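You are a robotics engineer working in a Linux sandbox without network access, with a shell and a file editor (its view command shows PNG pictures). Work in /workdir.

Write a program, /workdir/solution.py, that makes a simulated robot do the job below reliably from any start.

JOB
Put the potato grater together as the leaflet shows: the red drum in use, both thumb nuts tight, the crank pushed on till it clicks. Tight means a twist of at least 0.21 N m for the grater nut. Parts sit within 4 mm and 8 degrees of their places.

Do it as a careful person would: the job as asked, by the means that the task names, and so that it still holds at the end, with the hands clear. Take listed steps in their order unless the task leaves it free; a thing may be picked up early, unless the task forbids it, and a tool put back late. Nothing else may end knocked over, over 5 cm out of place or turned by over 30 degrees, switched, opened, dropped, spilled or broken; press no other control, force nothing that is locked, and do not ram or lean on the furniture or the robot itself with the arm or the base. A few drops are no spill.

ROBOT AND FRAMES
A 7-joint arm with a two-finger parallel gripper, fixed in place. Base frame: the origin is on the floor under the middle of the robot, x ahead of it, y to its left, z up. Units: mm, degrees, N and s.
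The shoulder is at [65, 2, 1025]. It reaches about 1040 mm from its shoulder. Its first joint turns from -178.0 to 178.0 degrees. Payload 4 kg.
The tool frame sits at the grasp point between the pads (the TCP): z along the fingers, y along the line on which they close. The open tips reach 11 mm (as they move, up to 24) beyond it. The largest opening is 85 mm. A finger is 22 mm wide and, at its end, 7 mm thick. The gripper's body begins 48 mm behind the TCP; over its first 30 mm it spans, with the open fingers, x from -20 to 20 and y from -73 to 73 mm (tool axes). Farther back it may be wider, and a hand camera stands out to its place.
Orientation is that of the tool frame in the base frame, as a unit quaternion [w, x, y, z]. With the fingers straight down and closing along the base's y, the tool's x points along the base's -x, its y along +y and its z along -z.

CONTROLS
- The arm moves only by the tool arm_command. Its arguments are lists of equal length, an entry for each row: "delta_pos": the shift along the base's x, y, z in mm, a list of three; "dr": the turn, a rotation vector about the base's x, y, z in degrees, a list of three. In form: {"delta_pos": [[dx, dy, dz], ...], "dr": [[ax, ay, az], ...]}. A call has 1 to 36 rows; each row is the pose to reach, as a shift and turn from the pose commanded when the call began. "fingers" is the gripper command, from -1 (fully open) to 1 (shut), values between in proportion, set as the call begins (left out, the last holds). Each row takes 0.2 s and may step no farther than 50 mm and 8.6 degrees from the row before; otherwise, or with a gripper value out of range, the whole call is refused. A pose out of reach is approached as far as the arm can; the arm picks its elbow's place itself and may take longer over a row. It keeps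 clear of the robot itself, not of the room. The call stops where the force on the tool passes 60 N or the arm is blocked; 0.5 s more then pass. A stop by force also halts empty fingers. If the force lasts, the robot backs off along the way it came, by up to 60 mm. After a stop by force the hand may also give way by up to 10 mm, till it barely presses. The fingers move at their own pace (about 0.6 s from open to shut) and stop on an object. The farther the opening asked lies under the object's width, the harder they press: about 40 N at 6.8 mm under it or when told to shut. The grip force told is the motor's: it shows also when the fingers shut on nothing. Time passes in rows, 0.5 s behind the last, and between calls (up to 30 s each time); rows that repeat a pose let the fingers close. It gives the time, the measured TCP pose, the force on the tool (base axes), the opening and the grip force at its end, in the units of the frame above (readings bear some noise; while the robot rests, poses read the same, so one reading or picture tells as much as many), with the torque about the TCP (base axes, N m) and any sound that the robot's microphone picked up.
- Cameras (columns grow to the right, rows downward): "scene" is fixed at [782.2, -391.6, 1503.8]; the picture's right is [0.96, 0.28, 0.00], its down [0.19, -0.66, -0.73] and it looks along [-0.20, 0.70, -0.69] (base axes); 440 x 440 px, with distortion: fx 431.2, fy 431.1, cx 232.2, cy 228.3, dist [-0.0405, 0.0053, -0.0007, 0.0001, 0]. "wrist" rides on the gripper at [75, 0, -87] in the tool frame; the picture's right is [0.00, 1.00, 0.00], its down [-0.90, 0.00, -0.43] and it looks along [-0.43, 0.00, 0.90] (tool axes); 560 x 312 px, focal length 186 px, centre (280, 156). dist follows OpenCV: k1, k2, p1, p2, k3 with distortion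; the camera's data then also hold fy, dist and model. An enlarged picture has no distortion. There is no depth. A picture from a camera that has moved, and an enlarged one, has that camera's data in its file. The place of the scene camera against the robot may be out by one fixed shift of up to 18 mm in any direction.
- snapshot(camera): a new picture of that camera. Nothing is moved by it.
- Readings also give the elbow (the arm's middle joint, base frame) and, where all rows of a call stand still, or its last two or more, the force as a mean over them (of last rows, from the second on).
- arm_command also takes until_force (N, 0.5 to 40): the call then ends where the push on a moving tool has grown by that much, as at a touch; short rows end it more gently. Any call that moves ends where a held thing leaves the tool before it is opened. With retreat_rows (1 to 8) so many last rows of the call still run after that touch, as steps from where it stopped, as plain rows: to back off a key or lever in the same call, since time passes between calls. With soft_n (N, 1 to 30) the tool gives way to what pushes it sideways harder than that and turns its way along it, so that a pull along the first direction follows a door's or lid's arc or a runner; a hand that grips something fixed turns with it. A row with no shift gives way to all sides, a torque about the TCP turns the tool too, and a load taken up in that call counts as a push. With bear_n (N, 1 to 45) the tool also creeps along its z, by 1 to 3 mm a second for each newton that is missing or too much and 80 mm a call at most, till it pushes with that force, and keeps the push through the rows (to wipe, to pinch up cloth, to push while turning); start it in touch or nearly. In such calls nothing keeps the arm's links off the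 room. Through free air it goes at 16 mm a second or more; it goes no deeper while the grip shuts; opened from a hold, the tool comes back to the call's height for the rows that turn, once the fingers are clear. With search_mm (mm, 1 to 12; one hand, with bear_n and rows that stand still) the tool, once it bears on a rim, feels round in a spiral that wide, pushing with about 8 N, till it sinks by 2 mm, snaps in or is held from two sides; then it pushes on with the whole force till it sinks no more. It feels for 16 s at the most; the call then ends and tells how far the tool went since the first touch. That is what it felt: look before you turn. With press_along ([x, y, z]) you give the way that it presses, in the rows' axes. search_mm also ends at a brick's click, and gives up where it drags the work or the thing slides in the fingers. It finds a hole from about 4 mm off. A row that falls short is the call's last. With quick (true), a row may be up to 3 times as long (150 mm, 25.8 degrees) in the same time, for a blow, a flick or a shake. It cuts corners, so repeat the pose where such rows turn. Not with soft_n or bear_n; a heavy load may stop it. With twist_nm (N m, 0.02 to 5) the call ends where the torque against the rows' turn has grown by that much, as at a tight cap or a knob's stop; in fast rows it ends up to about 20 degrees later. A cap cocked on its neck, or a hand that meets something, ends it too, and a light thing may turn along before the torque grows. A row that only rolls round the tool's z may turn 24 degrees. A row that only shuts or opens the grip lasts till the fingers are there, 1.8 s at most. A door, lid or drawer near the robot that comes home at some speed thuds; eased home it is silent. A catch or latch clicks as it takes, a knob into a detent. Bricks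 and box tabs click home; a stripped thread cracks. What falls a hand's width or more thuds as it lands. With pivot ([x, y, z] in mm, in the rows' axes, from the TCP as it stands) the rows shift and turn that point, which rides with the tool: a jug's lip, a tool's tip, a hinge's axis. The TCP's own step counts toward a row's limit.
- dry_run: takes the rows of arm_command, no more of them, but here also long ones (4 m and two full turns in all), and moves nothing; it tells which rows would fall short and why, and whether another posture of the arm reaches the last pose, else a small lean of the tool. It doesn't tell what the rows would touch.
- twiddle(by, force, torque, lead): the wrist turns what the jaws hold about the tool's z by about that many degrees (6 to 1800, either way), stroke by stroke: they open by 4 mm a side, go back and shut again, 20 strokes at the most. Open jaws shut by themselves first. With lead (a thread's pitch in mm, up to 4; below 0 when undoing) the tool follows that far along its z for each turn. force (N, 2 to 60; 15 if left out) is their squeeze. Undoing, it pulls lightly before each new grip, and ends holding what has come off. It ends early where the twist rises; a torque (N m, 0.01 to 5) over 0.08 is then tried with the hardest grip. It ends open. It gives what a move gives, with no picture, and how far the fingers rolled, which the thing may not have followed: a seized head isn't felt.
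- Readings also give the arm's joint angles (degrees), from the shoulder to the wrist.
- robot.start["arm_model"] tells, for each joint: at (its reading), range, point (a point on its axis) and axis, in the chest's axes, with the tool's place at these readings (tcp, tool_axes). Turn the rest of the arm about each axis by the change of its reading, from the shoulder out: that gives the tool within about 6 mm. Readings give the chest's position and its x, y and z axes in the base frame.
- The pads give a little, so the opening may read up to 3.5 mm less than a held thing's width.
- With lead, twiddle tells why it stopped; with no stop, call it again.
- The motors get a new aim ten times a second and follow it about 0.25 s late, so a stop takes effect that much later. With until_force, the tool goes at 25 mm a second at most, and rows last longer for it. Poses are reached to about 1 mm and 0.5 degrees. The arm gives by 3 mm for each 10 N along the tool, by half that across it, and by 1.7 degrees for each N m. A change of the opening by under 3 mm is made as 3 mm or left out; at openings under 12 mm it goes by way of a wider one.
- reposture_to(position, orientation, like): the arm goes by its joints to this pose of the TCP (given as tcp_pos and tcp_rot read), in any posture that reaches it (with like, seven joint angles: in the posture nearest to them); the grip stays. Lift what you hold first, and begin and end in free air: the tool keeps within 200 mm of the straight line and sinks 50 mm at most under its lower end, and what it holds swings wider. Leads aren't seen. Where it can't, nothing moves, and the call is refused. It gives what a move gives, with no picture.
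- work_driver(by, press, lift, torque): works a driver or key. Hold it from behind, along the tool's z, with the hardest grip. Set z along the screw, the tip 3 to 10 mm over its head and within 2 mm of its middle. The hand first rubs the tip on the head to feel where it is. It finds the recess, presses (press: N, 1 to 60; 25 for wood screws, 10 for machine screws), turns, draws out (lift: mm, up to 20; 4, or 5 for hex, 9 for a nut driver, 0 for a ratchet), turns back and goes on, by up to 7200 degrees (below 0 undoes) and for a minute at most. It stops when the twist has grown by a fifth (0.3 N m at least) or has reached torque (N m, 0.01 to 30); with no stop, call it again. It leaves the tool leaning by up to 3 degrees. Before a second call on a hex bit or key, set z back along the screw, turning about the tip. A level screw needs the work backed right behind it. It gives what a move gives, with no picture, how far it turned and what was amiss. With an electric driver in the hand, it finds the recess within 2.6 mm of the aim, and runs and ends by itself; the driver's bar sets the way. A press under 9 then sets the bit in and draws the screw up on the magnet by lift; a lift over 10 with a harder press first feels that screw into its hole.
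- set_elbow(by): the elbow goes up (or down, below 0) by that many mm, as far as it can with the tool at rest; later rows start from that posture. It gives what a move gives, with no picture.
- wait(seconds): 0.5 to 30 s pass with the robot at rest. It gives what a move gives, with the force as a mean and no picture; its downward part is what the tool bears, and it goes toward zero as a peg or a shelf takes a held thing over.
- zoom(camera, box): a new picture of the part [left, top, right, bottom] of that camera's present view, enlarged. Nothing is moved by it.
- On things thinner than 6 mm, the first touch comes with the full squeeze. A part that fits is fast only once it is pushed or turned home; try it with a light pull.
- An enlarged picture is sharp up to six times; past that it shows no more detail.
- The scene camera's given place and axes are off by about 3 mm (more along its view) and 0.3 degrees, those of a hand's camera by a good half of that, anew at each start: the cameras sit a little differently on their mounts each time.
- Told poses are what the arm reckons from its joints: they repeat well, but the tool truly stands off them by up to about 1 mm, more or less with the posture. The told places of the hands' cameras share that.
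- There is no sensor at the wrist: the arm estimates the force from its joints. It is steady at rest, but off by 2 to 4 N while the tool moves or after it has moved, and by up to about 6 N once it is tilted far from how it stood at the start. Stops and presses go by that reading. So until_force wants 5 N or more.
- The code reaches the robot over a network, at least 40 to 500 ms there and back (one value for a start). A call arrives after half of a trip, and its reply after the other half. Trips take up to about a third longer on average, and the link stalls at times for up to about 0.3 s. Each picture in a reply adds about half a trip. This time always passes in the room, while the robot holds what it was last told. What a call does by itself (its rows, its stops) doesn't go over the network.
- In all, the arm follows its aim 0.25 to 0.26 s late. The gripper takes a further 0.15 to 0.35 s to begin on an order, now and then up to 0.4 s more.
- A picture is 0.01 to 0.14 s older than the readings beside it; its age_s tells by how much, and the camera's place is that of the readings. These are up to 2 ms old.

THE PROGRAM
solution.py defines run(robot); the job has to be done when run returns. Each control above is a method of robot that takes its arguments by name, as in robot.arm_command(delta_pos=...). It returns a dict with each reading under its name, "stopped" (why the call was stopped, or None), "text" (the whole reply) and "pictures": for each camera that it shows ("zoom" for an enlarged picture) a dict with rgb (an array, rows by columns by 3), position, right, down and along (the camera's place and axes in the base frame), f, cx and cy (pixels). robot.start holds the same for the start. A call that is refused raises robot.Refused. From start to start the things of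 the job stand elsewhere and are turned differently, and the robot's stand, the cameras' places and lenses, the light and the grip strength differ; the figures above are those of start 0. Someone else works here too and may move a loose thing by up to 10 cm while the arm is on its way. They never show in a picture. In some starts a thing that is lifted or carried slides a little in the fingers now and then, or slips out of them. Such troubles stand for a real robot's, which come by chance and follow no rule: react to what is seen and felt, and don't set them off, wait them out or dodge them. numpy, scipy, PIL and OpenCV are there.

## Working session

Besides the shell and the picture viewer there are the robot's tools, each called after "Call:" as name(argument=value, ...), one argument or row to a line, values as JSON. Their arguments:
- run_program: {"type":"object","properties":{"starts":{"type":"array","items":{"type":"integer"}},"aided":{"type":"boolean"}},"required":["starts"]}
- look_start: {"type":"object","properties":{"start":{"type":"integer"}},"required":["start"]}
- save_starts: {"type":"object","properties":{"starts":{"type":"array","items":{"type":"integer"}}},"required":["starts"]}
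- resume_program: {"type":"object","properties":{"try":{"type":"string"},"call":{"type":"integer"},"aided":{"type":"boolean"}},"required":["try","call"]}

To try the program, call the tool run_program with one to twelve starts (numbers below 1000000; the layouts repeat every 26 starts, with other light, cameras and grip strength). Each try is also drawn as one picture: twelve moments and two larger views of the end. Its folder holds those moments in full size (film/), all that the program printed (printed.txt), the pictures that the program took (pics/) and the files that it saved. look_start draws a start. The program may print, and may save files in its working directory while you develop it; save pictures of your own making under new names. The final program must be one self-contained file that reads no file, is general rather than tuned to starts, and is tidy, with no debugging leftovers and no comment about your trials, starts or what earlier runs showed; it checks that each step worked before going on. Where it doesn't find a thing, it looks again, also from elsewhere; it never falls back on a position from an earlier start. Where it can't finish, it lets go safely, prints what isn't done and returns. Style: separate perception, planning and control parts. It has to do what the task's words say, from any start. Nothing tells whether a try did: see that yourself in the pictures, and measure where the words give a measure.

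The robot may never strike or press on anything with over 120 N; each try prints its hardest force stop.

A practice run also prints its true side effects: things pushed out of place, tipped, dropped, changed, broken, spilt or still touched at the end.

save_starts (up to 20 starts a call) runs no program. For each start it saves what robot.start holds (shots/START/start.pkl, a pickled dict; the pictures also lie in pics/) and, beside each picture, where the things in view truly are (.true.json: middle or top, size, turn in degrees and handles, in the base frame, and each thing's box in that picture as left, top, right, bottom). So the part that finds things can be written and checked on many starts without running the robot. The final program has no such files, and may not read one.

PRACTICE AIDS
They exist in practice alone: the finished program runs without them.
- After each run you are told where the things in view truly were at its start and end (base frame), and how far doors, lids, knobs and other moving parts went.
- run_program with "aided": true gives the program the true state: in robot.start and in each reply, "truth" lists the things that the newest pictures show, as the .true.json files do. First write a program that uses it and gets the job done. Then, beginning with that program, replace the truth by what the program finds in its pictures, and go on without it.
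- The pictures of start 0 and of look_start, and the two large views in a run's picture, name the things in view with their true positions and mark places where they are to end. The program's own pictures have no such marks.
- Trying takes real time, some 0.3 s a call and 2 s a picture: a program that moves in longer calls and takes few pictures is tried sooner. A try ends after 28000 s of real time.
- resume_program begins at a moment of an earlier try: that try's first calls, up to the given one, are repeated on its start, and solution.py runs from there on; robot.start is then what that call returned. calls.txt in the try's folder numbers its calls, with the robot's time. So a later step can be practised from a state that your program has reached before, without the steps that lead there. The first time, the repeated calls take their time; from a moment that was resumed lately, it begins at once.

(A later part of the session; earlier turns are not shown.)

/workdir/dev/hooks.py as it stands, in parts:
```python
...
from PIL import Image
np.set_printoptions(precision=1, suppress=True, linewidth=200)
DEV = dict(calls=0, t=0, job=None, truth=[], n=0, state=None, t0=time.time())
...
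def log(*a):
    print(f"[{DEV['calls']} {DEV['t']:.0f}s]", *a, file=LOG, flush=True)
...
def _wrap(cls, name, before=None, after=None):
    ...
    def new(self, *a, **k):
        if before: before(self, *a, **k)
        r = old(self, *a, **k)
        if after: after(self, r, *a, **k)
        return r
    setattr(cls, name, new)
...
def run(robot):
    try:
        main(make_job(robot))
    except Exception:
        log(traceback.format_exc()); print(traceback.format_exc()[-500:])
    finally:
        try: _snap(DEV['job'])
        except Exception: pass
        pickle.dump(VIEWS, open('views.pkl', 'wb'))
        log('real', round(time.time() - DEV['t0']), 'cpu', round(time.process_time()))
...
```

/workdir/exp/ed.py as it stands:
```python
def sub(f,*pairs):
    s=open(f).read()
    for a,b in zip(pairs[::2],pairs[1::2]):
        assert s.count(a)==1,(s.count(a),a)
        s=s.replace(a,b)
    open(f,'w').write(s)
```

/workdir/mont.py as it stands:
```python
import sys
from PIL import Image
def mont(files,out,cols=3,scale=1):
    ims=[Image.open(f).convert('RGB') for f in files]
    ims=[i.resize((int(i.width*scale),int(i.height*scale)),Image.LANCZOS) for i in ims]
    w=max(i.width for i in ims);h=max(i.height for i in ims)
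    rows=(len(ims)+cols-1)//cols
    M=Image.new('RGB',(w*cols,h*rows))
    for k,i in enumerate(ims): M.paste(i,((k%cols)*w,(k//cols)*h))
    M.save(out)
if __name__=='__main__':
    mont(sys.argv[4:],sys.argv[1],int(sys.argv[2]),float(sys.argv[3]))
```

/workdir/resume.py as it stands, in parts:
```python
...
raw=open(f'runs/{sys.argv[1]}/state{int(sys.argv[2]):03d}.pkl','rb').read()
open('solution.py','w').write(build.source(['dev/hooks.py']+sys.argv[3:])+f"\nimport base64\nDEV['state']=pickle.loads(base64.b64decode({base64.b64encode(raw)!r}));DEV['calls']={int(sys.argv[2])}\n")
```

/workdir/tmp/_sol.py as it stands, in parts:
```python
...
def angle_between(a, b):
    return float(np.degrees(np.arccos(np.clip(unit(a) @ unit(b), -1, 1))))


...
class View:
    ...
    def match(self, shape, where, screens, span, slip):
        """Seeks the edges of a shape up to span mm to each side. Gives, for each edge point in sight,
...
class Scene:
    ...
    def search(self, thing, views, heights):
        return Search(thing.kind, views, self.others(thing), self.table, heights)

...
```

Call:
run_program(
  starts=[0,1,2,3,4,6,7,8,9,10,11,12],
  aided=true,
)

```text
start 0: the program ran to its end; ended at 319 s after 226 calls; force stops 0; side effects: grater block0 is still touched; picture: runs/014_start0/film.png
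truly, at the start (base frame, mm): grater base middle [550.0, 334.0, 807.0], turned 133.0 degrees; side plate middle [252.0, 435.0, 794.0], turned -44.0 degrees; bearing block middle [645.0, -62.0, 749.0], turned -32.0 degrees; fine drum middle [309.0, 578.0, 818.0], turned -134.0 degrees; side plate middle [295.0, 393.0, 794.0], turned -44.0 degrees; bearing block middle [872.0, 113.0, 762.0], turned -81.0 degrees; medium drum middle [402.0, 483.0, 818.0], turned -90.0 degrees; catch dish middle [217.0, 514.0, 765.0], turned 36.0 degrees; coarse drum middle [631.0, 76.0, 778.0], turned -145.0 degrees; feed chute middle [820.0, 209.0, 774.0], turned 35.0 degrees; potato pusher middle [508.0, 531.0, 783.0], turned -35.0 degrees; drum brush middle [349.0, 521.0, 810.0], turned -44.0 degrees; grater nut middle [727.0, 51.0, 759.0], turned -36.0 degrees; grater nut middle [945.0, 129.0, 759.0], turned 123.0 degrees; grater crank middle [714.0, 135.0, 761.0], turned 35.0 degrees
truly, at the end (base frame, mm): grater base middle [550.0, 334.0, 807.0], turned 133.0 degrees; side plate middle [555.0, 329.0, 798.0], turned -47.0 degrees; bearing block middle [732.0, -106.0, 786.0], turned 34.0 degrees; side plate middle [490.0, 398.0, 798.0], turned -47.0 degrees; bearing block middle [872.0, 113.0, 762.0], turned -81.0 degrees; medium drum middle [402.0, 483.0, 818.0], turned -90.0 degrees; catch dish middle [521.0, 364.0, 769.0], turned 134.0 degrees; coarse drum middle [515.0, 371.0, 825.0], turned 43.0 degrees; feed chute middle [820.0, 209.0, 774.0], turned 35.0 degrees; grater nut middle [945.0, 129.0, 759.0], turned 123.0 degrees; parts board middle [752.0, 124.0, 747.0], turned -55.0 degrees
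ile "solution.py", line 2224, in _move
    log('PLAN', thing.name, m and (m.seat.name, round(m.cost, 1), 'open', m.opening, 'w', m.hold.width, 'tcp', m.hold.tool[:3, 3], 'lean', round(angle_between(m.pick[:3, 2], -Z)), round(angle_between((m.goal @ m.hold.tool)[:3, 2], -Z))))
                                                                                                                                                               ~~~~~~^^^^^^^
TypeError: 'NoneType' object is not subscriptable

start 1: the program ran to its end; ended at 205 s after 125 calls; force stops 0; side effects: grater dish is still touched; picture: runs/014_start1/film.png
truly, at the start (base frame, mm): grater base middle [385.0, -168.0, 807.0], turned 108.0 degrees; side plate middle [352.0, 94.0, 794.0], turned -80.0 degrees; bearing block middle [312.0, -570.0, 762.0], turned -46.0 degrees; fine drum middle [588.0, 143.0, 818.0], turned 89.0 degrees; side plate middle [362.0, 35.0, 794.0], turned -80.0 degrees; bearing block middle [459.0, -486.0, 762.0], turned -115.0 degrees; medium drum middle [557.0, 53.0, 818.0], turned -58.0 degrees; catch dish middle [345.0, 190.0, 765.0], turned -80.0 degrees; coarse drum middle [328.0, -430.0, 778.0], turned 180.0 degrees; feed chute middle [571.0, -514.0, 774.0], turned 162.0 degrees; potato pusher middle [465.0, 186.0, 788.0], turned -96.0 degrees; drum brush middle [482.0, 107.0, 810.0], turned -80.0 degrees; grater nut middle [374.0, -590.0, 752.0], turned 9.0 degrees; grater nut middle [458.0, -591.0, 751.0], turned 172.0 degrees; grater crank middle [431.0, -429.0, 761.0], turned 0.0 degrees; parts board middle [455.0, -460.0, 747.0], turned -90.0 degrees
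truly, at the end (base frame, mm): grater base middle [385.0, -168.0, 807.0], turned 108.0 degrees; side plate middle [358.0, -86.0, 799.0], turned 108.0 degrees; bearing block middle [312.0, -570.0, 762.0], turned -46.0 degrees; fine drum middle [588.0, 143.0, 818.0], turned 89.0 degrees; side plate middle [388.0, -175.0, 799.0], turned -72.0 degrees; medium drum middle [557.0, 53.0, 818.0], turned -58.0 degrees; catch dish middle [343.0, 190.0, 803.0], turned -79.0 degrees; coarse drum middle [328.0, -430.0, 778.0], turned 180.0 degrees; potato pusher middle [465.0, 186.0, 788.0], turned -96.0 degrees; drum brush middle [482.0, 107.0, 810.0], turned -80.0 degrees; grater nut middle [374.0, -590.0, 752.0], turned 9.0 degrees; socket board middle [455.0, 143.0, 757.0], turned -80.0 degrees
ile "solution.py", line 2224, in _move
    log('PLAN', thing.name, m and (m.seat.name, round(m.cost, 1), 'open', m.opening, 'w', m.hold.width, 'tcp', m.hold.tool[:3, 3], 'lean', round(angle_between(m.pick[:3, 2], -Z)), round(angle_between((m.goal @ m.hold.tool)[:3, 2], -Z))))
                                                                                                                                                               ~~~~~~^^^^^^^
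TypeError: 'NoneType' object is not subscriptable

start 2: the program ran to its end; ended at 115 s after 67 calls; force stops 0; side effects: grater cheek0 is still touched; picture: runs/014_start2/film.png
truly, at the start (base frame, mm): grater base middle [339.0, -142.0, 807.0], turned 60.0 degrees; side plate middle [309.0, 107.0, 794.0], turned -81.0 degrees; bearing block middle [228.0, -570.0, 749.0], turned 136.0 degrees; fine drum middle [470.0, 154.0, 779.0], turned 127.0 degrees; side plate middle [319.0, 48.0, 794.0], turned -81.0 degrees; bearing block middle [439.0, -569.0, 762.0], turned -120.0 degrees; medium drum middle [542.0, 105.0, 820.0], turned -81.0 degrees; catch dish middle [268.0, 180.0, 765.0], turned 27.0 degrees; coarse drum middle [286.0, -418.0, 778.0], turned 179.0 degrees; feed chute middle [518.0, -421.0, 774.0], turned -1.0 degrees; potato pusher middle [402.0, 177.0, 788.0], turned 96.0 degrees; drum brush middle [442.0, 116.0, 811.0], turned -80.0 degrees; grater nut middle [385.0, -480.0, 759.0], turned 168.0 degrees; grater nut middle [559.0, -558.0, 759.0], turned -102.0 degrees; grater crank middle [388.0, -419.0, 761.0], turned -1.0 degrees; potato grater leaflet middle [721.0, -170.0, 873.0], turned -90.0 degrees
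truly, at the end (base frame, mm): grater base middle [339.0, -142.0, 807.0], turned 60.0 degrees; side plate middle [333.0, -147.0, 848.0], turned -120.0 degrees; bearing block middle [228.0, -570.0, 749.0], turned 136.0 degrees; fine drum middle [470.0, 154.0, 779.0], turned 127.0 degrees; side plate middle [319.0, 48.0, 794.0], turned -81.0 degrees; bearing block middle [439.0, -569.0, 762.0], turned -120.0 degrees; medium drum middle [542.0, 105.0, 820.0], turned -81.0 degrees; catch dish middle [268.0, 180.0, 765.0], turned 27.0 degrees; coarse drum middle [286.0, -418.0, 778.0], turned 179.0 degrees; feed chute middle [518.0, -421.0, 774.0], turned -1.0 degrees; potato pusher middle [402.0, 177.0, 788.0], turned 96.0 degrees; drum brush middle [442.0, 116.0, 811.0], turned -80.0 degrees; grater nut middle [385.0, -480.0, 759.0], turned 168.0 degrees; grater nut middle [559.0, -558.0, 759.0], turned -102.0 degrees; grater crank middle [388.0, -419.0, 761.0], turned -1.0 degrees; socket board middle [413.0, 155.0, 757.0], turned -81.0 degrees
ile "solution.py", line 2224, in _move
    log('PLAN', thing.name, m and (m.seat.name, round(m.cost, 1), 'open', m.opening, 'w', m.hold.width, 'tcp', m.hold.tool[:3, 3], 'lean', round(angle_between(m.pick[:3, 2], -Z)), round(angle_between((m.goal @ m.hold.tool)[:3, 2], -Z))))
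                                                                                                                                                               ~~~~~~^^^^^^^
TypeError: 'NoneType' object is not subscriptable

start 3: the program ran to its end; ended at 168 s after 100 calls; force stops 0; side effects: grater cheek1 is still touched; picture: runs/014_start3/film.png
truly, at the start (base frame, mm): grater base middle [494.0, -102.0, 807.0], turned -24.0 degrees; side plate middle [349.0, 152.0, 794.0], turned -87.0 degrees; bearing block middle [292.0, -490.0, 762.0], turned 171.0 degrees; fine drum middle [709.0, 203.0, 768.0], turned 158.0 degrees; side plate middle [352.0, 92.0, 794.0], turned -87.0 degrees; bearing block middle [393.0, -461.0, 762.0], turned 85.0 degrees; medium drum middle [477.0, 73.0, 818.0], turned 132.0 degrees; catch dish middle [353.0, 247.0, 765.0], turned -87.0 degrees; coarse drum middle [329.0, -380.0, 778.0], turned -180.0 degrees; feed chute middle [560.0, -380.0, 774.0], turned 0.0 degrees; potato pusher middle [468.0, 253.0, 788.0], turned -87.0 degrees; drum brush middle [479.0, 149.0, 810.0], turned -87.0 degrees; grater nut middle [490.0, -539.0, 753.0], turned -33.0 degrees; grater nut middle [600.0, -498.0, 759.0], turned -90.0 degrees; grater crank middle [431.0, -379.0, 761.0], turned 0.0 degrees; parts board middle [455.0, -410.0, 747.0], turned -90.0 degrees
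truly, at the end (base frame, mm): grater base middle [494.0, -102.0, 807.0], turned -24.0 degrees; side plate middle [488.0, -99.0, 799.0], turned -24.0 degrees; bearing block middle [292.0, -490.0, 762.0], turned 171.0 degrees; fine drum middle [709.0, 203.0, 768.0], turned 158.0 degrees; side plate middle [352.0, 92.0, 809.0], turned -87.0 degrees; bearing block middle [393.0, -461.0, 762.0], turned 85.0 degrees; medium drum middle [477.0, 73.0, 818.0], turned 132.0 degrees; catch dish middle [353.0, 247.0, 765.0], turned -87.0 degrees; coarse drum middle [329.0, -380.0, 778.0], turned -180.0 degrees; feed chute middle [560.0, -380.0, 774.0], turned 0.0 degrees; potato pusher middle [468.0, 253.0, 788.0], turned -87.0 degrees; drum brush middle [479.0, 149.0, 810.0], turned -87.0 degrees; grater nut middle [490.0, -539.0, 753.0], turned -33.0 degrees; grater nut middle [600.0, -498.0, 759.0], turned -90.0 degrees; grater crank middle [431.0, -379.0, 761.0], turned 0.0 degrees; socket board middle [457.0, 188.0, 757.0], turned -87.0 degrees
ile "solution.py", line 2224, in _move
    log('PLAN', thing.name, m and (m.seat.name, round(m.cost, 1), 'open', m.opening, 'w', m.hold.width, 'tcp', m.hold.tool[:3, 3], 'lean', round(angle_between(m.pick[:3, 2], -Z)), round(angle_between((m.goal @ m.hold.tool)[:3, 2], -Z))))
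                                                                                                                                                               ~~~~~~^^^^^^^
TypeError: 'NoneType' object is not subscriptable

start 4: the program ran to its end; ended at 196 s after 131 calls; force stops 0; side effects: grater dish is still touched; picture: runs/014_start4/film.png
truly, at the start (base frame, mm): grater base middle [460.0, -193.0, 807.0], turned 73.0 degrees; side plate middle [342.0, 61.0, 794.0], turned -90.0 degrees; bearing block middle [550.0, -643.0, 752.0], turned 122.0 degrees; fine drum middle [533.0, 306.0, 767.0], turned -161.0 degrees; side plate middle [343.0, 1.0, 794.0], turned -90.0 degrees; bearing block middle [475.0, -540.0, 762.0], turned -85.0 degrees; medium drum middle [449.0, -9.0, 818.0], turned -98.0 degrees; catch dish middle [329.0, 160.0, 765.0], turned -137.0 degrees; coarse drum middle [340.0, -482.0, 778.0], turned -179.0 degrees; feed chute middle [572.0, -479.0, 774.0], turned 1.0 degrees; potato pusher middle [466.0, 157.0, 788.0], turned -90.0 degrees; drum brush middle [472.0, 53.0, 810.0], turned -90.0 degrees; grater nut middle [412.0, -615.0, 759.0], turned 160.0 degrees; grater nut middle [627.0, -607.0, 759.0], turned 116.0 degrees; grater crank middle [443.0, -480.0, 761.0], turned 1.0 degrees; socket board middle [452.0, 92.0, 757.0], turned -90.0 degrees
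truly, at the end (base frame, mm): grater base middle [460.0, -193.0, 807.0], turned 73.0 degrees; side plate middle [458.0, -199.0, 799.0], turned 73.0 degrees; bearing block middle [550.0, -643.0, 752.0], turned 122.0 degrees; fine drum middle [533.0, 306.0, 767.0], turned -161.0 degrees; side plate middle [485.0, -109.0, 799.0], turned -107.0 degrees; bearing block middle [475.0, -540.0, 762.0], turned -85.0 degrees; medium drum middle [449.0, -9.0, 818.0], turned -98.0 degrees; catch dish middle [327.0, 160.0, 803.0], turned -137.0 degrees; coarse drum middle [340.0, -482.0, 778.0], turned -179.0 degrees; feed chute middle [572.0, -479.0, 774.0], turned 1.0 degrees; potato pusher middle [466.0, 158.0, 788.0], turned -90.0 degrees; drum brush middle [472.0, 53.0, 810.0], turned -90.0 degrees; grater nut middle [412.0, -615.0, 759.0], turned 160.0 degrees; grater nut middle [627.0, -607.0, 759.0], turned 116.0 degrees; grater crank middle [443.0, -480.0, 761.0], turned 1.0 degrees; socket board middle [452.0, 92.0, 757.0], turned -90.0 degrees
ile "solution.py", line 2224, in _move
    log('PLAN', thing.name, m and (m.seat.name, round(m.cost, 1), 'open', m.opening, 'w', m.hold.width, 'tcp', m.hold.tool[:3, 3], 'lean', round(angle_between(m.pick[:3, 2], -Z)), round(angle_between((m.goal @ m.hold.tool)[:3, 2], -Z))))
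                                                                                                                                                               ~~~~~~^^^^^^^
TypeError: 'NoneType' object is not subscriptable

start 6: the program ran to its end; ended at 511 s after 330 calls; force stops 0; side effects: none; picture: runs/014_start6/film.png
truly, at the start (base frame, mm): grater base middle [513.0, 202.0, 807.0], turned 126.0 degrees; side plate middle [241.0, 326.0, 794.0], turned -52.0 degrees; bearing block middle [643.0, -158.0, 762.0], turned -102.0 degrees; fine drum middle [413.0, 276.0, 789.0], turned -135.0 degrees; side plate middle [278.0, 279.0, 794.0], turned -52.0 degrees; bearing block middle [702.0, -133.0, 762.0], turned 161.0 degrees; medium drum middle [383.0, 412.0, 811.0], turned 163.0 degrees; catch dish middle [170.0, 376.0, 765.0], turned 102.0 degrees; coarse drum middle [602.0, -60.0, 778.0], turned -138.0 degrees; feed chute middle [773.0, 96.0, 774.0], turned 42.0 degrees; potato pusher middle [351.0, 496.0, 788.0], turned 168.0 degrees; drum brush middle [344.0, 397.0, 813.0], turned -54.0 degrees; grater nut middle [714.0, -78.0, 759.0], turned -167.0 degrees; grater nut middle [900.0, 38.0, 759.0], turned 34.0 degrees; grater crank middle [677.0, 10.0, 761.0], turned 42.0 degrees; parts board middle [716.0, 3.0, 747.0], turned -48.0 degrees
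truly, at the end (base frame, mm): grater base middle [513.0, 202.0, 807.0], turned 126.0 degrees; side plate middle [241.0, 326.0, 794.0], turned -52.0 degrees; bearing block middle [643.0, -158.0, 762.0], turned -102.0 degrees; fine drum middle [413.0, 276.0, 789.0], turned -135.0 degrees; side plate middle [517.0, 196.0, 799.0], turned -54.0 degrees; bearing block middle [702.0, -133.0, 762.0], turned 161.0 degrees; medium drum middle [383.0, 412.0, 811.0], turned 163.0 degrees; catch dish middle [170.0, 376.0, 765.0], turned 102.0 degrees; coarse drum middle [602.0, -60.0, 778.0], turned -138.0 degrees; feed chute middle [773.0, 96.0, 774.0], turned 42.0 degrees; potato pusher middle [351.0, 496.0, 788.0], turned 168.0 degrees; drum brush middle [344.0, 398.0, 813.0], turned -55.0 degrees; grater nut middle [714.0, -78.0, 759.0], turned -167.0 degrees; grater nut middle [900.0, 38.0, 759.0], turned 34.0 degrees; grater crank middle [677.0, 10.0, 761.0], turned 42.0 degrees; socket board middle [309.0, 418.0, 757.0], turned -52.0 degrees
Stopped, as there is no way to take the plate. Not fitted: plate, dish, red drum, block, block, chute, nut, nut, crank, pusher, brush, blue drum, yellow drum.

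start 7: the program ran to its end; ended at 129 s after 81 calls; force stops 0; side effects: grater cheek1 is still touched; picture: runs/014_start7/film.png
truly, at the start (base frame, mm): grater base middle [523.0, 283.0, 807.0], turned -27.0 degrees; side plate middle [250.0, 394.0, 794.0], turned -37.0 degrees; bearing block middle [687.0, -149.0, 752.0], turned 87.0 degrees; fine drum middle [332.0, 621.0, 820.0], turned -37.0 degrees; side plate middle [299.0, 358.0, 794.0], turned -37.0 degrees; bearing block middle [720.0, -28.0, 762.0], turned 96.0 degrees; medium drum middle [412.0, 466.0, 818.0], turned 82.0 degrees; catch dish middle [171.0, 407.0, 765.0], turned 165.0 degrees; coarse drum middle [607.0, -1.0, 778.0], turned -135.0 degrees; feed chute middle [771.0, 163.0, 774.0], turned 45.0 degrees; potato pusher middle [249.0, 551.0, 788.0], turned -37.0 degrees; drum brush middle [336.0, 493.0, 810.0], turned -37.0 degrees; grater nut middle [826.0, 49.0, 759.0], turned -51.0 degrees; grater nut middle [894.0, 52.0, 749.0], turned -19.0 degrees; grater crank middle [679.0, 72.0, 761.0], turned 45.0 degrees; socket board middle [292.0, 500.0, 757.0], turned -37.0 degrees
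truly, at the end (base frame, mm): grater base middle [523.0, 283.0, 807.0], turned -27.0 degrees; side plate middle [250.0, 394.0, 794.0], turned -37.0 degrees; bearing block middle [687.0, -149.0, 752.0], turned 87.0 degrees; fine drum middle [332.0, 621.0, 820.0], turned -37.0 degrees; side plate middle [517.0, 286.0, 837.0], turned 154.0 degrees; bearing block middle [720.0, -28.0, 762.0], turned 96.0 degrees; medium drum middle [412.0, 466.0, 818.0], turned 82.0 degrees; catch dish middle [171.0, 407.0, 765.0], turned 165.0 degrees; coarse drum middle [607.0, -1.0, 778.0], turned -135.0 degrees; feed chute middle [771.0, 163.0, 774.0], turned 45.0 degrees; potato pusher middle [249.0, 551.0, 788.0], turned -37.0 degrees; drum brush middle [336.0, 493.0, 810.0], turned -37.0 degrees; grater nut middle [826.0, 49.0, 759.0], turned -51.0 degrees; grater nut middle [894.0, 52.0, 749.0], turned -19.0 degrees; grater crank middle [679.0, 72.0, 761.0], turned 45.0 degrees; parts board middle [718.0, 67.0, 747.0], turned -45.0 degrees
ile "solution.py", line 2224, in _move
    log('PLAN', thing.name, m and (m.seat.name, round(m.cost, 1), 'open', m.opening, 'w', m.hold.width, 'tcp', m.hold.tool[:3, 3], 'lean', round(angle_between(m.pick[:3, 2], -Z)), round(angle_between((m.goal @ m.hold.tool)[:3, 2], -Z))))
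                                                                                                                                                               ~~~~~~^^^^^^^
TypeError: 'NoneType' object is not subscriptable

start 8: the program ran to its end; ended at 172 s after 115 calls; force stops 0; side effects: grater cheek1 is still touched; picture: runs/014_start8/film.png
truly, at the start (base frame, mm): grater base middle [529.0, 313.0, 807.0], turned -81.0 degrees; side plate middle [215.0, 389.0, 794.0], turned -50.0 degrees; bearing block middle [735.0, -119.0, 752.0], turned 50.0 degrees; fine drum middle [229.0, 643.0, 771.0], turned -118.0 degrees; side plate middle [253.0, 343.0, 794.0], turned -50.0 degrees; bearing block middle [733.0, 46.0, 762.0], turned 37.0 degrees; medium drum middle [368.0, 516.0, 818.0], turned 137.0 degrees; catch dish middle [150.0, 435.0, 765.0], turned 167.0 degrees; coarse drum middle [601.0, -4.0, 778.0], turned -132.0 degrees; feed chute middle [754.0, 190.0, 774.0], turned -127.0 degrees; potato pusher middle [249.0, 542.0, 788.0], turned -50.0 degrees; drum brush middle [320.0, 465.0, 810.0], turned -50.0 degrees; grater nut middle [822.0, 65.0, 759.0], turned -132.0 degrees; grater nut middle [870.0, 118.0, 759.0], turned -42.0 degrees; grater crank middle [669.0, 73.0, 761.0], turned 48.0 degrees; parts board middle [708.0, 70.0, 747.0], turned -42.0 degrees
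truly, at the end (base frame, mm): grater base middle [529.0, 313.0, 807.0], turned -81.0 degrees; side plate middle [214.0, 389.0, 794.0], turned -50.0 degrees; bearing block middle [735.0, -119.0, 752.0], turned 50.0 degrees; fine drum middle [229.0, 644.0, 771.0], turned -117.0 degrees; side plate middle [530.0, 320.0, 849.0], turned -81.0 degrees; bearing block middle [733.0, 46.0, 762.0], turned 37.0 degrees; medium drum middle [367.0, 516.0, 818.0], turned 137.0 degrees; catch dish middle [150.0, 435.0, 765.0], turned 167.0 degrees; coarse drum middle [601.0, -4.0, 778.0], turned -132.0 degrees; feed chute middle [754.0, 190.0, 774.0], turned -127.0 degrees; potato pusher middle [248.0, 542.0, 788.0], turned -50.0 degrees; drum brush middle [320.0, 465.0, 810.0], turned -50.0 degrees; grater nut middle [822.0, 65.0, 759.0], turned -132.0 degrees; grater nut middle [870.0, 118.0, 759.0], turned -42.0 degrees; grater crank middle [669.0, 73.0, 761.0], turned 48.0 degrees; potato grater leaflet middle [735.0, 534.0, 873.0], turned -54.0 degrees
ile "solution.py", line 2224, in _move
    log('PLAN', thing.name, m and (m.seat.name, round(m.cost, 1), 'open', m.opening, 'w', m.hold.width, 'tcp', m.hold.tool[:3, 3], 'lean', round(angle_between(m.pick[:3, 2], -Z)), round(angle_between((m.goal @ m.hold.tool)[:3, 2], -Z))))
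                                                                                                                                                               ~~~~~~^^^^^^^
TypeError: 'NoneType' object is not subscriptable

start 9: the program ran to its end; ended at 101 s after 57 calls; force stops 0; side effects: grater cheek0 is still touched; picture: runs/014_start9/film.png
truly, at the start (base frame, mm): grater base middle [441.0, -82.0, 807.0], turned -81.0 degrees; side plate middle [295.0, 160.0, 794.0], turned -90.0 degrees; bearing block middle [547.0, -545.0, 757.0], turned -157.0 degrees; fine drum middle [573.0, 366.0, 767.0], turned -20.0 degrees; side plate middle [295.0, 100.0, 794.0], turned -90.0 degrees; bearing block middle [409.0, -521.0, 762.0], turned 38.0 degrees; medium drum middle [525.0, 120.0, 820.0], turned -90.0 degrees; catch dish middle [295.0, 249.0, 765.0], turned 158.0 degrees; coarse drum middle [279.0, -380.0, 778.0], turned -180.0 degrees; feed chute middle [510.0, -380.0, 774.0], turned 0.0 degrees; potato pusher middle [414.0, 210.0, 788.0], turned 162.0 degrees; drum brush middle [425.0, 150.0, 810.0], turned -90.0 degrees; grater nut middle [489.0, -493.0, 759.0], turned 56.0 degrees; grater nut middle [488.0, -541.0, 751.0], turned -8.0 degrees; grater crank middle [381.0, -379.0, 761.0], turned 0.0 degrees; parts board middle [405.0, -410.0, 747.0], turned -90.0 degrees
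truly, at the end (base frame, mm): grater base middle [441.0, -82.0, 807.0], turned -81.0 degrees; side plate middle [295.0, 159.0, 833.0], turned -90.0 degrees; bearing block middle [547.0, -545.0, 757.0], turned -157.0 degrees; fine drum middle [573.0, 366.0, 767.0], turned -20.0 degrees; side plate middle [295.0, 100.0, 794.0], turned -90.0 degrees; bearing block middle [409.0, -521.0, 762.0], turned 38.0 degrees; medium drum middle [525.0, 120.0, 820.0], turned -90.0 degrees; catch dish middle [295.0, 249.0, 765.0], turned 158.0 degrees; coarse drum middle [279.0, -380.0, 778.0], turned -180.0 degrees; feed chute middle [510.0, -380.0, 774.0], turned 0.0 degrees; potato pusher middle [414.0, 210.0, 788.0], turned 162.0 degrees; drum brush middle [425.0, 150.0, 810.0], turned -90.0 degrees; grater nut middle [489.0, -493.0, 759.0], turned 56.0 degrees; grater nut middle [488.0, -541.0, 751.0], turned -8.0 degrees; grater crank middle [381.0, -379.0, 761.0], turned 0.0 degrees; socket board middle [405.0, 190.0, 757.0], turned -90.0 degrees
ile "solution.py", line 2224, in _move
    log('PLAN', thing.name, m and (m.seat.name, round(m.cost, 1), 'open', m.opening, 'w', m.hold.width, 'tcp', m.hold.tool[:3, 3], 'lean', round(angle_between(m.pick[:3, 2], -Z)), round(angle_between((m.goal @ m.hold.tool)[:3, 2], -Z))))
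                                                                                                                                                               ~~~~~~^^^^^^^
TypeError: 'NoneType' object is not subscriptable

start 10: the program ran to its end; ended at 187 s after 122 calls; force stops 0; side effects: grater dish is still touched; picture: runs/014_start10/film.png
truly, at the start (base frame, mm): grater base middle [441.0, -164.0, 807.0], turned -24.0 degrees; side plate middle [345.0, 110.0, 794.0], turned -90.0 degrees; bearing block middle [344.0, -561.0, 762.0], turned -86.0 degrees; fine drum middle [575.0, 180.0, 820.0], turned -90.0 degrees; side plate middle [345.0, 50.0, 794.0], turned -90.0 degrees; bearing block middle [429.0, -508.0, 762.0], turned -161.0 degrees; medium drum middle [377.0, 211.0, 818.0], turned 131.0 degrees; catch dish middle [441.0, 14.0, 764.0], turned 90.0 degrees; coarse drum middle [325.0, -444.0, 778.0], turned -176.0 degrees; feed chute middle [556.0, -429.0, 774.0], turned 4.0 degrees; potato pusher middle [542.0, 28.0, 788.0], turned 24.0 degrees; drum brush middle [475.0, 100.0, 810.0], turned -90.0 degrees; grater nut middle [483.0, -582.0, 759.0], turned 100.0 degrees; grater nut middle [534.0, -591.0, 751.0], turned -118.0 degrees; grater crank middle [427.0, -436.0, 761.0], turned 4.0 degrees; parts board middle [453.0, -466.0, 747.0], turned -86.0 degrees
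truly, at the end (base frame, mm): grater base middle [441.0, -164.0, 807.0], turned -24.0 degrees; side plate middle [435.0, -161.0, 799.0], turned -24.0 degrees; bearing block middle [344.0, -561.0, 762.0], turned -86.0 degrees; fine drum middle [575.0, 180.0, 820.0], turned -90.0 degrees; side plate middle [520.0, -199.0, 799.0], turned -24.0 degrees; bearing block middle [429.0, -508.0, 762.0], turned -161.0 degrees; medium drum middle [377.0, 211.0, 818.0], turned 131.0 degrees; catch dish middle [441.0, 16.0, 803.0], turned 89.0 degrees; coarse drum middle [325.0, -444.0, 778.0], turned -176.0 degrees; feed chute middle [556.0, -429.0, 774.0], turned 4.0 degrees; potato pusher middle [542.0, 28.0, 788.0], turned 24.0 degrees; drum brush middle [475.0, 100.0, 810.0], turned -90.0 degrees; grater nut middle [483.0, -582.0, 759.0], turned 100.0 degrees; grater nut middle [534.0, -591.0, 751.0], turned -118.0 degrees; grater crank middle [427.0, -436.0, 761.0], turned 4.0 degrees; socket board middle [455.0, 140.0, 757.0], turned -90.0 degrees
ile "solution.py", line 2224, in _move
    log('PLAN', thing.name, m and (m.seat.name, round(m.cost, 1), 'open', m.opening, 'w', m.hold.width, 'tcp', m.hold.tool[:3, 3], 'lean', round(angle_between(m.pick[:3, 2], -Z)), round(angle_between((m.goal @ m.hold.tool)[:3, 2], -Z))))
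                                                                                                                                                               ~~~~~~^^^^^^^
TypeError: 'NoneType' object is not subscriptable

start 11: the program ran to its end; ended at 109 s after 69 calls; force stops 0; side effects: grater cheek1 is still touched; picture: runs/014_start11/film.png
truly, at the start (base frame, mm): grater base middle [456.0, -214.0, 807.0], turned -36.0 degrees; side plate middle [354.0, 57.0, 794.0], turned -84.0 degrees; bearing block middle [343.0, -603.0, 762.0], turned 135.0 degrees; fine drum middle [576.0, 150.0, 820.0], turned -86.0 degrees; side plate middle [359.0, -2.0, 794.0], turned -84.0 degrees; bearing block middle [386.0, -649.0, 749.0], turned 83.0 degrees; medium drum middle [552.0, 93.0, 801.0], turned -169.0 degrees; catch dish middle [379.0, 148.0, 765.0], turned -86.0 degrees; coarse drum middle [329.0, -465.0, 778.0], turned 179.0 degrees; feed chute middle [560.0, -469.0, 774.0], turned -1.0 degrees; potato pusher middle [497.0, 142.0, 788.0], turned -67.0 degrees; drum brush middle [484.0, 60.0, 810.0], turned -84.0 degrees; grater nut middle [468.0, -613.0, 759.0], turned -22.0 degrees; grater nut middle [608.0, -630.0, 753.0], turned -175.0 degrees; grater crank middle [431.0, -466.0, 761.0], turned -1.0 degrees; parts board middle [455.0, -497.0, 747.0], turned -91.0 degrees
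truly, at the end (base frame, mm): grater base middle [456.0, -214.0, 807.0], turned -36.0 degrees; side plate middle [354.0, 57.0, 794.0], turned -84.0 degrees; bearing block middle [343.0, -603.0, 762.0], turned 135.0 degrees; fine drum middle [576.0, 150.0, 820.0], turned -86.0 degrees; side plate middle [451.0, -211.0, 849.0], turned -36.0 degrees; bearing block middle [386.0, -649.0, 749.0], turned 83.0 degrees; medium drum middle [552.0, 93.0, 801.0], turned -168.0 degrees; catch dish middle [379.0, 148.0, 765.0], turned -86.0 degrees; coarse drum middle [329.0, -465.0, 778.0], turned 179.0 degrees; feed chute middle [560.0, -469.0, 774.0], turned -1.0 degrees; potato pusher middle [497.0, 142.0, 788.0], turned -67.0 degrees; drum brush middle [484.0, 60.0, 810.0], turned -84.0 degrees; grater nut middle [468.0, -613.0, 759.0], turned -22.0 degrees; grater nut middle [608.0, -630.0, 753.0], turned -175.0 degrees; grater crank middle [431.0, -466.0, 761.0], turned -1.0 degrees; parts board middle [455.0, -497.0, 747.0], turned -91.0 degrees
ile "solution.py", line 2224, in _move
    log('PLAN', thing.name, m and (m.seat.name, round(m.cost, 1), 'open', m.opening, 'w', m.hold.width, 'tcp', m.hold.tool[:3, 3], 'lean', round(angle_between(m.pick[:3, 2], -Z)), round(angle_between((m.goal @ m.hold.tool)[:3, 2], -Z))))
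                                                                                                                                                               ~~~~~~^^^^^^^
TypeError: 'NoneType' object is not subscriptable

start 12: the program ran to its end; ended at 92 s after 57 calls; force stops 0; side effects: grater cheek0 is still touched; picture: runs/014_start12/film.png
truly, at the start (base frame, mm): grater base middle [515.0, 180.0, 807.0], turned -158.0 degrees; side plate middle [218.0, 312.0, 794.0], turned -50.0 degrees; bearing block middle [645.0, -195.0, 749.0], turned 57.0 degrees; fine drum middle [201.0, 490.0, 777.0], turned 74.0 degrees; side plate middle [257.0, 266.0, 794.0], turned -50.0 degrees; bearing block middle [774.0, -148.0, 749.0], turned 10.0 degrees; medium drum middle [341.0, 474.0, 778.0], turned 59.0 degrees; catch dish middle [184.0, 402.0, 765.0], turned -156.0 degrees; coarse drum middle [609.0, -67.0, 778.0], turned -133.0 degrees; feed chute middle [766.0, 103.0, 774.0], turned 47.0 degrees; potato pusher middle [348.0, 305.0, 788.0], turned 25.0 degrees; drum brush middle [324.0, 388.0, 810.0], turned -50.0 degrees; grater nut middle [845.0, -16.0, 759.0], turned 147.0 degrees; grater nut middle [877.0, 32.0, 759.0], turned 7.0 degrees; grater crank middle [678.0, 9.0, 761.0], turned 47.0 degrees
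truly, at the end (base frame, mm): grater base middle [515.0, 180.0, 807.0], turned -158.0 degrees; side plate middle [217.0, 314.0, 833.0], turned -50.0 degrees; bearing block middle [645.0, -195.0, 749.0], turned 57.0 degrees; fine drum middle [201.0, 491.0, 777.0], turned 74.0 degrees; side plate middle [252.0, 271.0, 795.0], turned -51.0 degrees; bearing block middle [774.0, -148.0, 749.0], turned 10.0 degrees; medium drum middle [340.0, 475.0, 778.0], turned 59.0 degrees; catch dish middle [184.0, 404.0, 765.0], turned -156.0 degrees; coarse drum middle [609.0, -67.0, 778.0], turned -133.0 degrees; feed chute middle [766.0, 103.0, 774.0], turned 47.0 degrees; potato pusher middle [370.0, 244.0, 763.0], turned 2.0 degrees; drum brush middle [323.0, 389.0, 810.0], turned -51.0 degrees; grater nut middle [845.0, -16.0, 759.0], turned 147.0 degrees; grater nut middle [877.0, 32.0, 759.0], turned 7.0 degrees; grater crank middle [678.0, 9.0, 761.0], turned 47.0 degrees; socket board middle [282.0, 407.0, 757.0], turned -51.0 degrees
ile "solution.py", line 2224, in _move
    log('PLAN', thing.name, m and (m.seat.name, round(m.cost, 1), 'open', m.opening, 'w', m.hold.width, 'tcp', m.hold.tool[:3, 3], 'lean', round(angle_between(m.pick[:3, 2], -Z)), round(angle_between((m.goal @ m.hold.tool)[:3, 2], -Z))))
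                                                                                                                                                               ~~~~~~^^^^^^^
TypeError: 'NoneType' object is not subscriptable
```

```bash
cd /workdir && python3 - <<'E'
exec(open('exp/ed.py').read())
sub('dev/hooks.py',
'''        if before: before(self, *a, **k)
        r = old(self, *a, **k)
        if after: after(self, r, *a, **k)
''','''        try: before and before(self, *a, **k)
        except Exception: log('HOOK', traceback.format_exc()[-300:])
        r = old(self, *a, **k)
        try: after and after(self, r, *a, **k)
        except Exception: log('HOOK', traceback.format_exc()[-300:])
''', "round(angle_between(m.pick[:3, 2], -Z)),", "m.pick is not None and round(angle_between(m.pick[:3, 2], -Z)),",
"print(traceback.format_exc()[-500:])", "print('CRASH')",
"np.set_printoptions(precision=1,", "np.set_printoptions(legacy='1.25', precision=1,")
E
cat > lg.py <<'E'
# lg.py RUN [from [to]] [-a]: compact log
import sys,re,glob
a=[x for x in sys.argv[1:] if x[0]!='-']; allp='-a' in sys.argv
for f in sorted(glob.glob(f'runs/{a[0]}/log.txt')):
    print('==',f)
    lo=int(a[1]) if len(a)>1 else 0; hi=int(a[2]) if len(a)>2 else 10**9
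    L=open(f).read().split('\n')
    if '-t' in sys.argv: L=[l for l in L if l.startswith('[')][-lo:]; lo=0
    for l in L:
        m=re.match(r'\[(\d+) (\d+)s\] (.*)',l)
        if not m:
            if len(a)==1: print(l[:200])
            continue
        n=int(m[1]); s=m[3]
        if not lo<=n<=hi: continue
        if s.startswith('  .'):
            if 'set_elb' in s and 'stopped' not in s: continue
            if not allp and not re.search(r'\] \S*(heard|stopped|out of|sank|search|felt)|heard|bear_n',s): continue
            s=re.sub(r' M \[[^]]*\]','',s); s=s.replace('arm_com','').replace('the force on the tool changed by as much as was asked; the commanded pose now lies on the row\'s line, as far along as the tool got','touch')
            if '-q' not in sys.argv: s=re.sub(r' q \[[^]]*\]','',s)
        if '-s' in sys.argv and not re.match(r'SETBACK|PLAN|TRUTH|INTHEWAY|HOOK|real|Trace',s): continue
        s=re.sub(r' x\[[^]]*\]','',s); s=re.sub(r'array\(|np.float64','',s); s=re.sub(r'\s+',' ',s).replace('[ ','[').replace(', ',' ').replace("'",'')
        print(n,s[:260])
E
python3 lg.py '014_start[12379]' 7 -t | grep -v -E 'STEP|real|Trace'; python3 lg.py '014_start1[012]' 7 -t | grep -v -E 'STEP|real|Trace'; grep -h real runs/014*/log.txt | tr '\n' ' '
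```

```text
== runs/014_start1/log.txt
125 measure_load dish q0.80 e0.74 c0.91 s7.2 moved [0.3 0.8 2.8] [-0.1 -0.7 0.6] [352.7 -75.5 50.3] z[0.0 0.03 1.0]
== runs/014_start2/log.txt
65 sight base q0.78 e0.83 c0.69 s9.4 moved [0.1 -0.1 0.1] [0. 0. 0.] [0. -0.1 0.1] z[-0.0 -0.0 1.0]
65 SETBACK the plate has slid in the fingers
== runs/014_start3/log.txt
100 measure_load plate q0.73 e0.68 c0.83 s2.9 moved [-0.4 1. -3.9] [-0.2 -0.5 -2.9] [-207.5 118.9 44.8] z[-0.01 -0.0 1.0]
== runs/014_start7/log.txt
81 measure_load plate q0.76 e0.75 c0.77 s3.1 moved [1.5 3.8 1.2] [3. -0.5 -1.8] [-5.1 5.9 55.7] z[0.01 -0.05 1.0]
== runs/014_start9/log.txt
57 measure_load plate q0.77 e0.77 c0.79 s2.9 moved [4.5 -0.6 3.8] [0.8 -3.9 -1.7] [-257.2 -95.5 52.4] z[0.01 -0.06 1.0]
== runs/014_start10/log.txt
122 measure_load dish q0.76 e0.70 c0.87 s7.2 moved [-2.9 0.5 -2. ] [-0.3 4.1 0.2] [-77.1 165.5 44.9] z[0.17 -0.21 0.96]
== runs/014_start11/log.txt
67 SETBACK the plate does not go in
== runs/014_start12/log.txt
57 measure_load plate q0.82 e0.79 c0.88 s2.7 moved [-1.5 -0.9 -2.8] [0.3 -0.5 2.8] [228.1 -237.2 47.3] z[-0.01 0.02 1.0]
[226 319s] real 462 cpu 34 [125 205s] real 302 cpu 29 [122 186s] real 313 cpu 30 [69 109s] real 227 cpu 26 [57 92s] real 192 cpu 26 [67 115s] real 225 cpu 26 [100 167s] real 284 cpu 28 [131 196s] real 331 cpu 31 [330 511s] real 607 cpu 54 [81 129s] real 248 cpu 25 [115 172s] real 280 cpu 28 [57 100s] real 211 cpu 27 
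```

```bash
cd /workdir && for s in 2 3 11 12; do python3 lg.py 014_start$s 45 200 -a| tail -n 16; done; python3 mont.py tmp/a.png 3 0.75 $(ls runs/014_start2/o06*.jpg | tail -n 3) $(ls runs/014_start3/o*.jpg | tail -n 2) $(ls runs/014_start7/o*.jpg | tail -n 1) $(ls runs/014_start11/o*.jpg | tail -n 3) $(ls runs/014_start9/o*.jpg | tail -n 1) $(ls runs/014_start12/o*.jpg | tail -n 1) $(ls runs/014_start1/o*.jpg | tail -n 1)
```

```text
56  . 12 {until_force: 9} [309.6 107.3 824.8] F [0.8 -1.3 -0.8] w 26.1 
57  . 1 {fingers: 1.0} [309.5 107.3 824.7] F [0.7 -1.3 -0.6] w 8.2 
58  . 6 [309.8 107.8 862.7] F [-0.1 -0.2 -0.9] w 8.2 
59 measure_load plate q0.90 e0.93 c0.86 s3.1 moved [-0.1 -0.1 0.8] [-0.1 0.2 -0.1] [202.8 149.3 48.6] z[-0.0 0.0 1.0]
60  . 20 [335.9 -148.2 866.2] F [-0.4 -0.3 -1.2] w 8.2 
61 measure_load plate q0.80 e0.83 c0.74 s3.1 moved [2.4 -0.6 1.6] [-0.1 -1.6 0. ] [-5.6 -4. 53.6] z[-0.01 0.03 1.0]
62 sight base q0.79 e0.86 c0.67 s9.6 moved [0.1 -0.2 -0.1] [0.2 -0. -0. ] [0. -0.1 -0.1] z[-0.0 -0.0 1.0]
63  . 4 [334.3 -147.0 852.7] F [0.1 -1.1 -0.7] w 8.2 
64 measure_load plate q0.82 e0.85 c0.77 s3.1 moved [2.4 -1.5 1.5] [-0.9 -1.5 0.4] [-6.1 -4.2 41.5] z[-0.0 0.03 1.0]
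65 sight base q0.78 e0.83 c0.69 s9.4 moved [0.1 -0.1 0.1] [0. 0. 0.] [0. -0.1 0.1] z[-0.0 -0.0 1.0]
65 SETBACK the plate has slid in the fingers
66  . 2 [334.3 -147.0 852.7] F [0.3 -1.3 -0.5] w 8.2 
67  . 4 [333.9 -147.2 878.0] F [-1.1 0.6 -2.7] w 8.2 
67 Traceback (most recent call last):
67 STEP 
67 real 225 cpu 26
86 STEP plate
87  . 11 [353.8 87.3 906.8] F [0.2 2.1 0.0] w 85.2 
90  . 22 [365.2 148.9 878.1] F [0.4 0.8 0.1] w 85.2 
93 search plate 2 q0.93 e0.93 c0.93 s6.0 ([352.  92.1 795.1]) 0 [-207.8 117.6 10.1] z[-0.0 0.0 1.0])
93 PLAN plate (plate (0.0) open 26 w 8 tcp [0.  0.  74.5]) lean 0 0)
94  . 1 {fingers: 0.39} [365.0 149.0 878.1] F [0.4 0.9 0.1] w 26.4 
95  . 16 [350.9 91.8 869.7] F [0.6 2.0 0.3] w 26.4 
96 take plate q0.88 e0.95 c0.76 s3.3 moved [-0.2 -0.5 0.6] [0.1 -0.3 -0. ] [-207.6 117.2 10.7] z[-0.0 -0.0 1.0]
96 take plate q0.92 e0.93 c0.90 s6.1 moved [-0.2 -0.2 0.1] [0.1 -0. -0. ] [-207.9 117.4 10.2] z[-0.0 0.0 1.0]
97  . 12 {until_force: 9} [352.9 92.4 825.4] F [0.1 2.3 -0.2] w 26.4 
98  . 1 {fingers: 1.0} [352.9 92.4 825.6] F [0.3 2.2 0.1] w 8.0 
99  . 6 [352.9 92.1 863.7] F [0.3 2.3 0.5] w 8.0 
100 measure_load plate q0.73 e0.68 c0.83 s2.9 moved [-0.4 1. -3.9] [-0.2 -0.5 -2.9] [-207.5 118.9 44.8] z[-0.01 -0.0 1.0]
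100 Traceback (most recent call last):
100 STEP 
100 real 284 cpu 28
58  . 12 [451.4 -208.6 868.7] F [-0.8 -0.7 0.0] w 8.2 
59 measure_load plate q0.78 e0.74 c0.86 s2.8 moved [0.9 1.5 0.1] [1.6 0.2 -0.2] [-7.1 2.2 52.3] z[0.02 -0.02 1.0]
60 sight base q0.78 e0.78 c0.78 s9.6 moved [0.5 -0.6 -0.4] [0.1 0. 0.1] [0.7 -0.1 -0.4] z[0.0 -0.0 1.0]
61  . 4 [451.0 -209.4 856.2] F [0.7 0.7 -0.6] w 8.2 
62 measure_load plate q0.81 e0.79 c0.85 s2.9 moved [2.1 2.4 2.7] [0.1 -1.3 1.1] [-4.9 4. 42.5] z[-0.02 -0.02 1.0]
63 sight base q0.80 e0.82 c0.76 s8.5 moved [0.2 -0.7 -0.4] [0.1 0. 0.1] [0.4 -0.3 -0.4] z[0.0 -0.0 1.0]
64  . 4 [449.1 -211.7 853.5] F [0.8 1.2 0.1] w 8.2 
65  . 14 {until_force: 7} [449.6 -212.4 849.4] F [0.0 0.5 0.6] w 8.2 stopped in row 6: touch
66  . 3 {bear_n: 10 search_mm: 3 press_along: [-0.0 -0.0 -1.0]} [451.4 -210.1 830.0] F [-0.1 1.4 1.2] w 8.2 the tool went since the first touch: [1.6 2.0 -19.1]|stopped in row 3: it sank and bears again or is held from two sides; the commanded pose is now the mea
67  . 6 [451.3 -209.9 855.7] F [0.5 1.0 -1.2] w 8.2 
67 SETBACK the plate does not go in
68  . 2 [451.2 -209.8 855.4] F [0.5 1.0 -1.1] w 8.2 
69  . 4 [451.5 -210.0 880.5] F [0.3 1.2 -1.2] w 8.2 
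69 Traceback (most recent call last):
69 STEP 
69 real 227 cpu 26
47  . 22 [223.6 312.3 904.0] F [0.0 -0.3 0.6] w 85.3 
50 search plate 2 q0.66 e0.54 c0.88 s5.3 ([218.1 314.1 798.5]) 2 [226.9 -237.5 11.7] z[-0.02 0.03 1.0])
50 review blue drum q0.54 e0.52 c0.58 s6.2
50 review brush q0.62 e0.55 c0.75 s3.3
50 PLAN plate (plate (0.0) open 26 w 8 tcp [0.  0.  74.5]) lean 2 0)
51  . 1 {fingers: 0.39} [223.6 312.3 904.1] F [-0.2 -0.5 0.8] w 26.3 
52  . 12 [220.2 313.0 873.1] F [0.4 -0.8 2.5] w 26.3 
53 take plate q0.83 e0.87 c0.76 s3.2 moved [0.4 -0.2 -0.4] [-0.1 -2.4 0. ] [225. -236.4 11.3] z[0.02 0.01 1.0]
53 take plate q0.68 e0.57 c0.87 s5.6 moved [-0.2 0.1 0.2] [-0.2 -0.1 -0.2] [227.1 -237.5 11.9] z[-0.02 0.02 1.0]
54  . 12 {until_force: 9} [218.6 314.2 828.7] F [1.0 0.1 2.0] w 26.3 
55  . 1 {fingers: 1.0} [218.7 314.1 828.6] F [1.0 -0.2 1.4] w 7.9 
56  . 6 [218.8 314.0 866.9] F [0.7 -0.6 0.2] w 7.9 
57 measure_load plate q0.82 e0.79 c0.88 s2.7 moved [-1.5 -0.9 -2.8] [0.3 -0.5 2.8] [228.1 -237.2 47.3] z[-0.01 0.02 1.0]
57 Traceback (most recent call last):
57 STEP 
57 real 192 cpu 26
```

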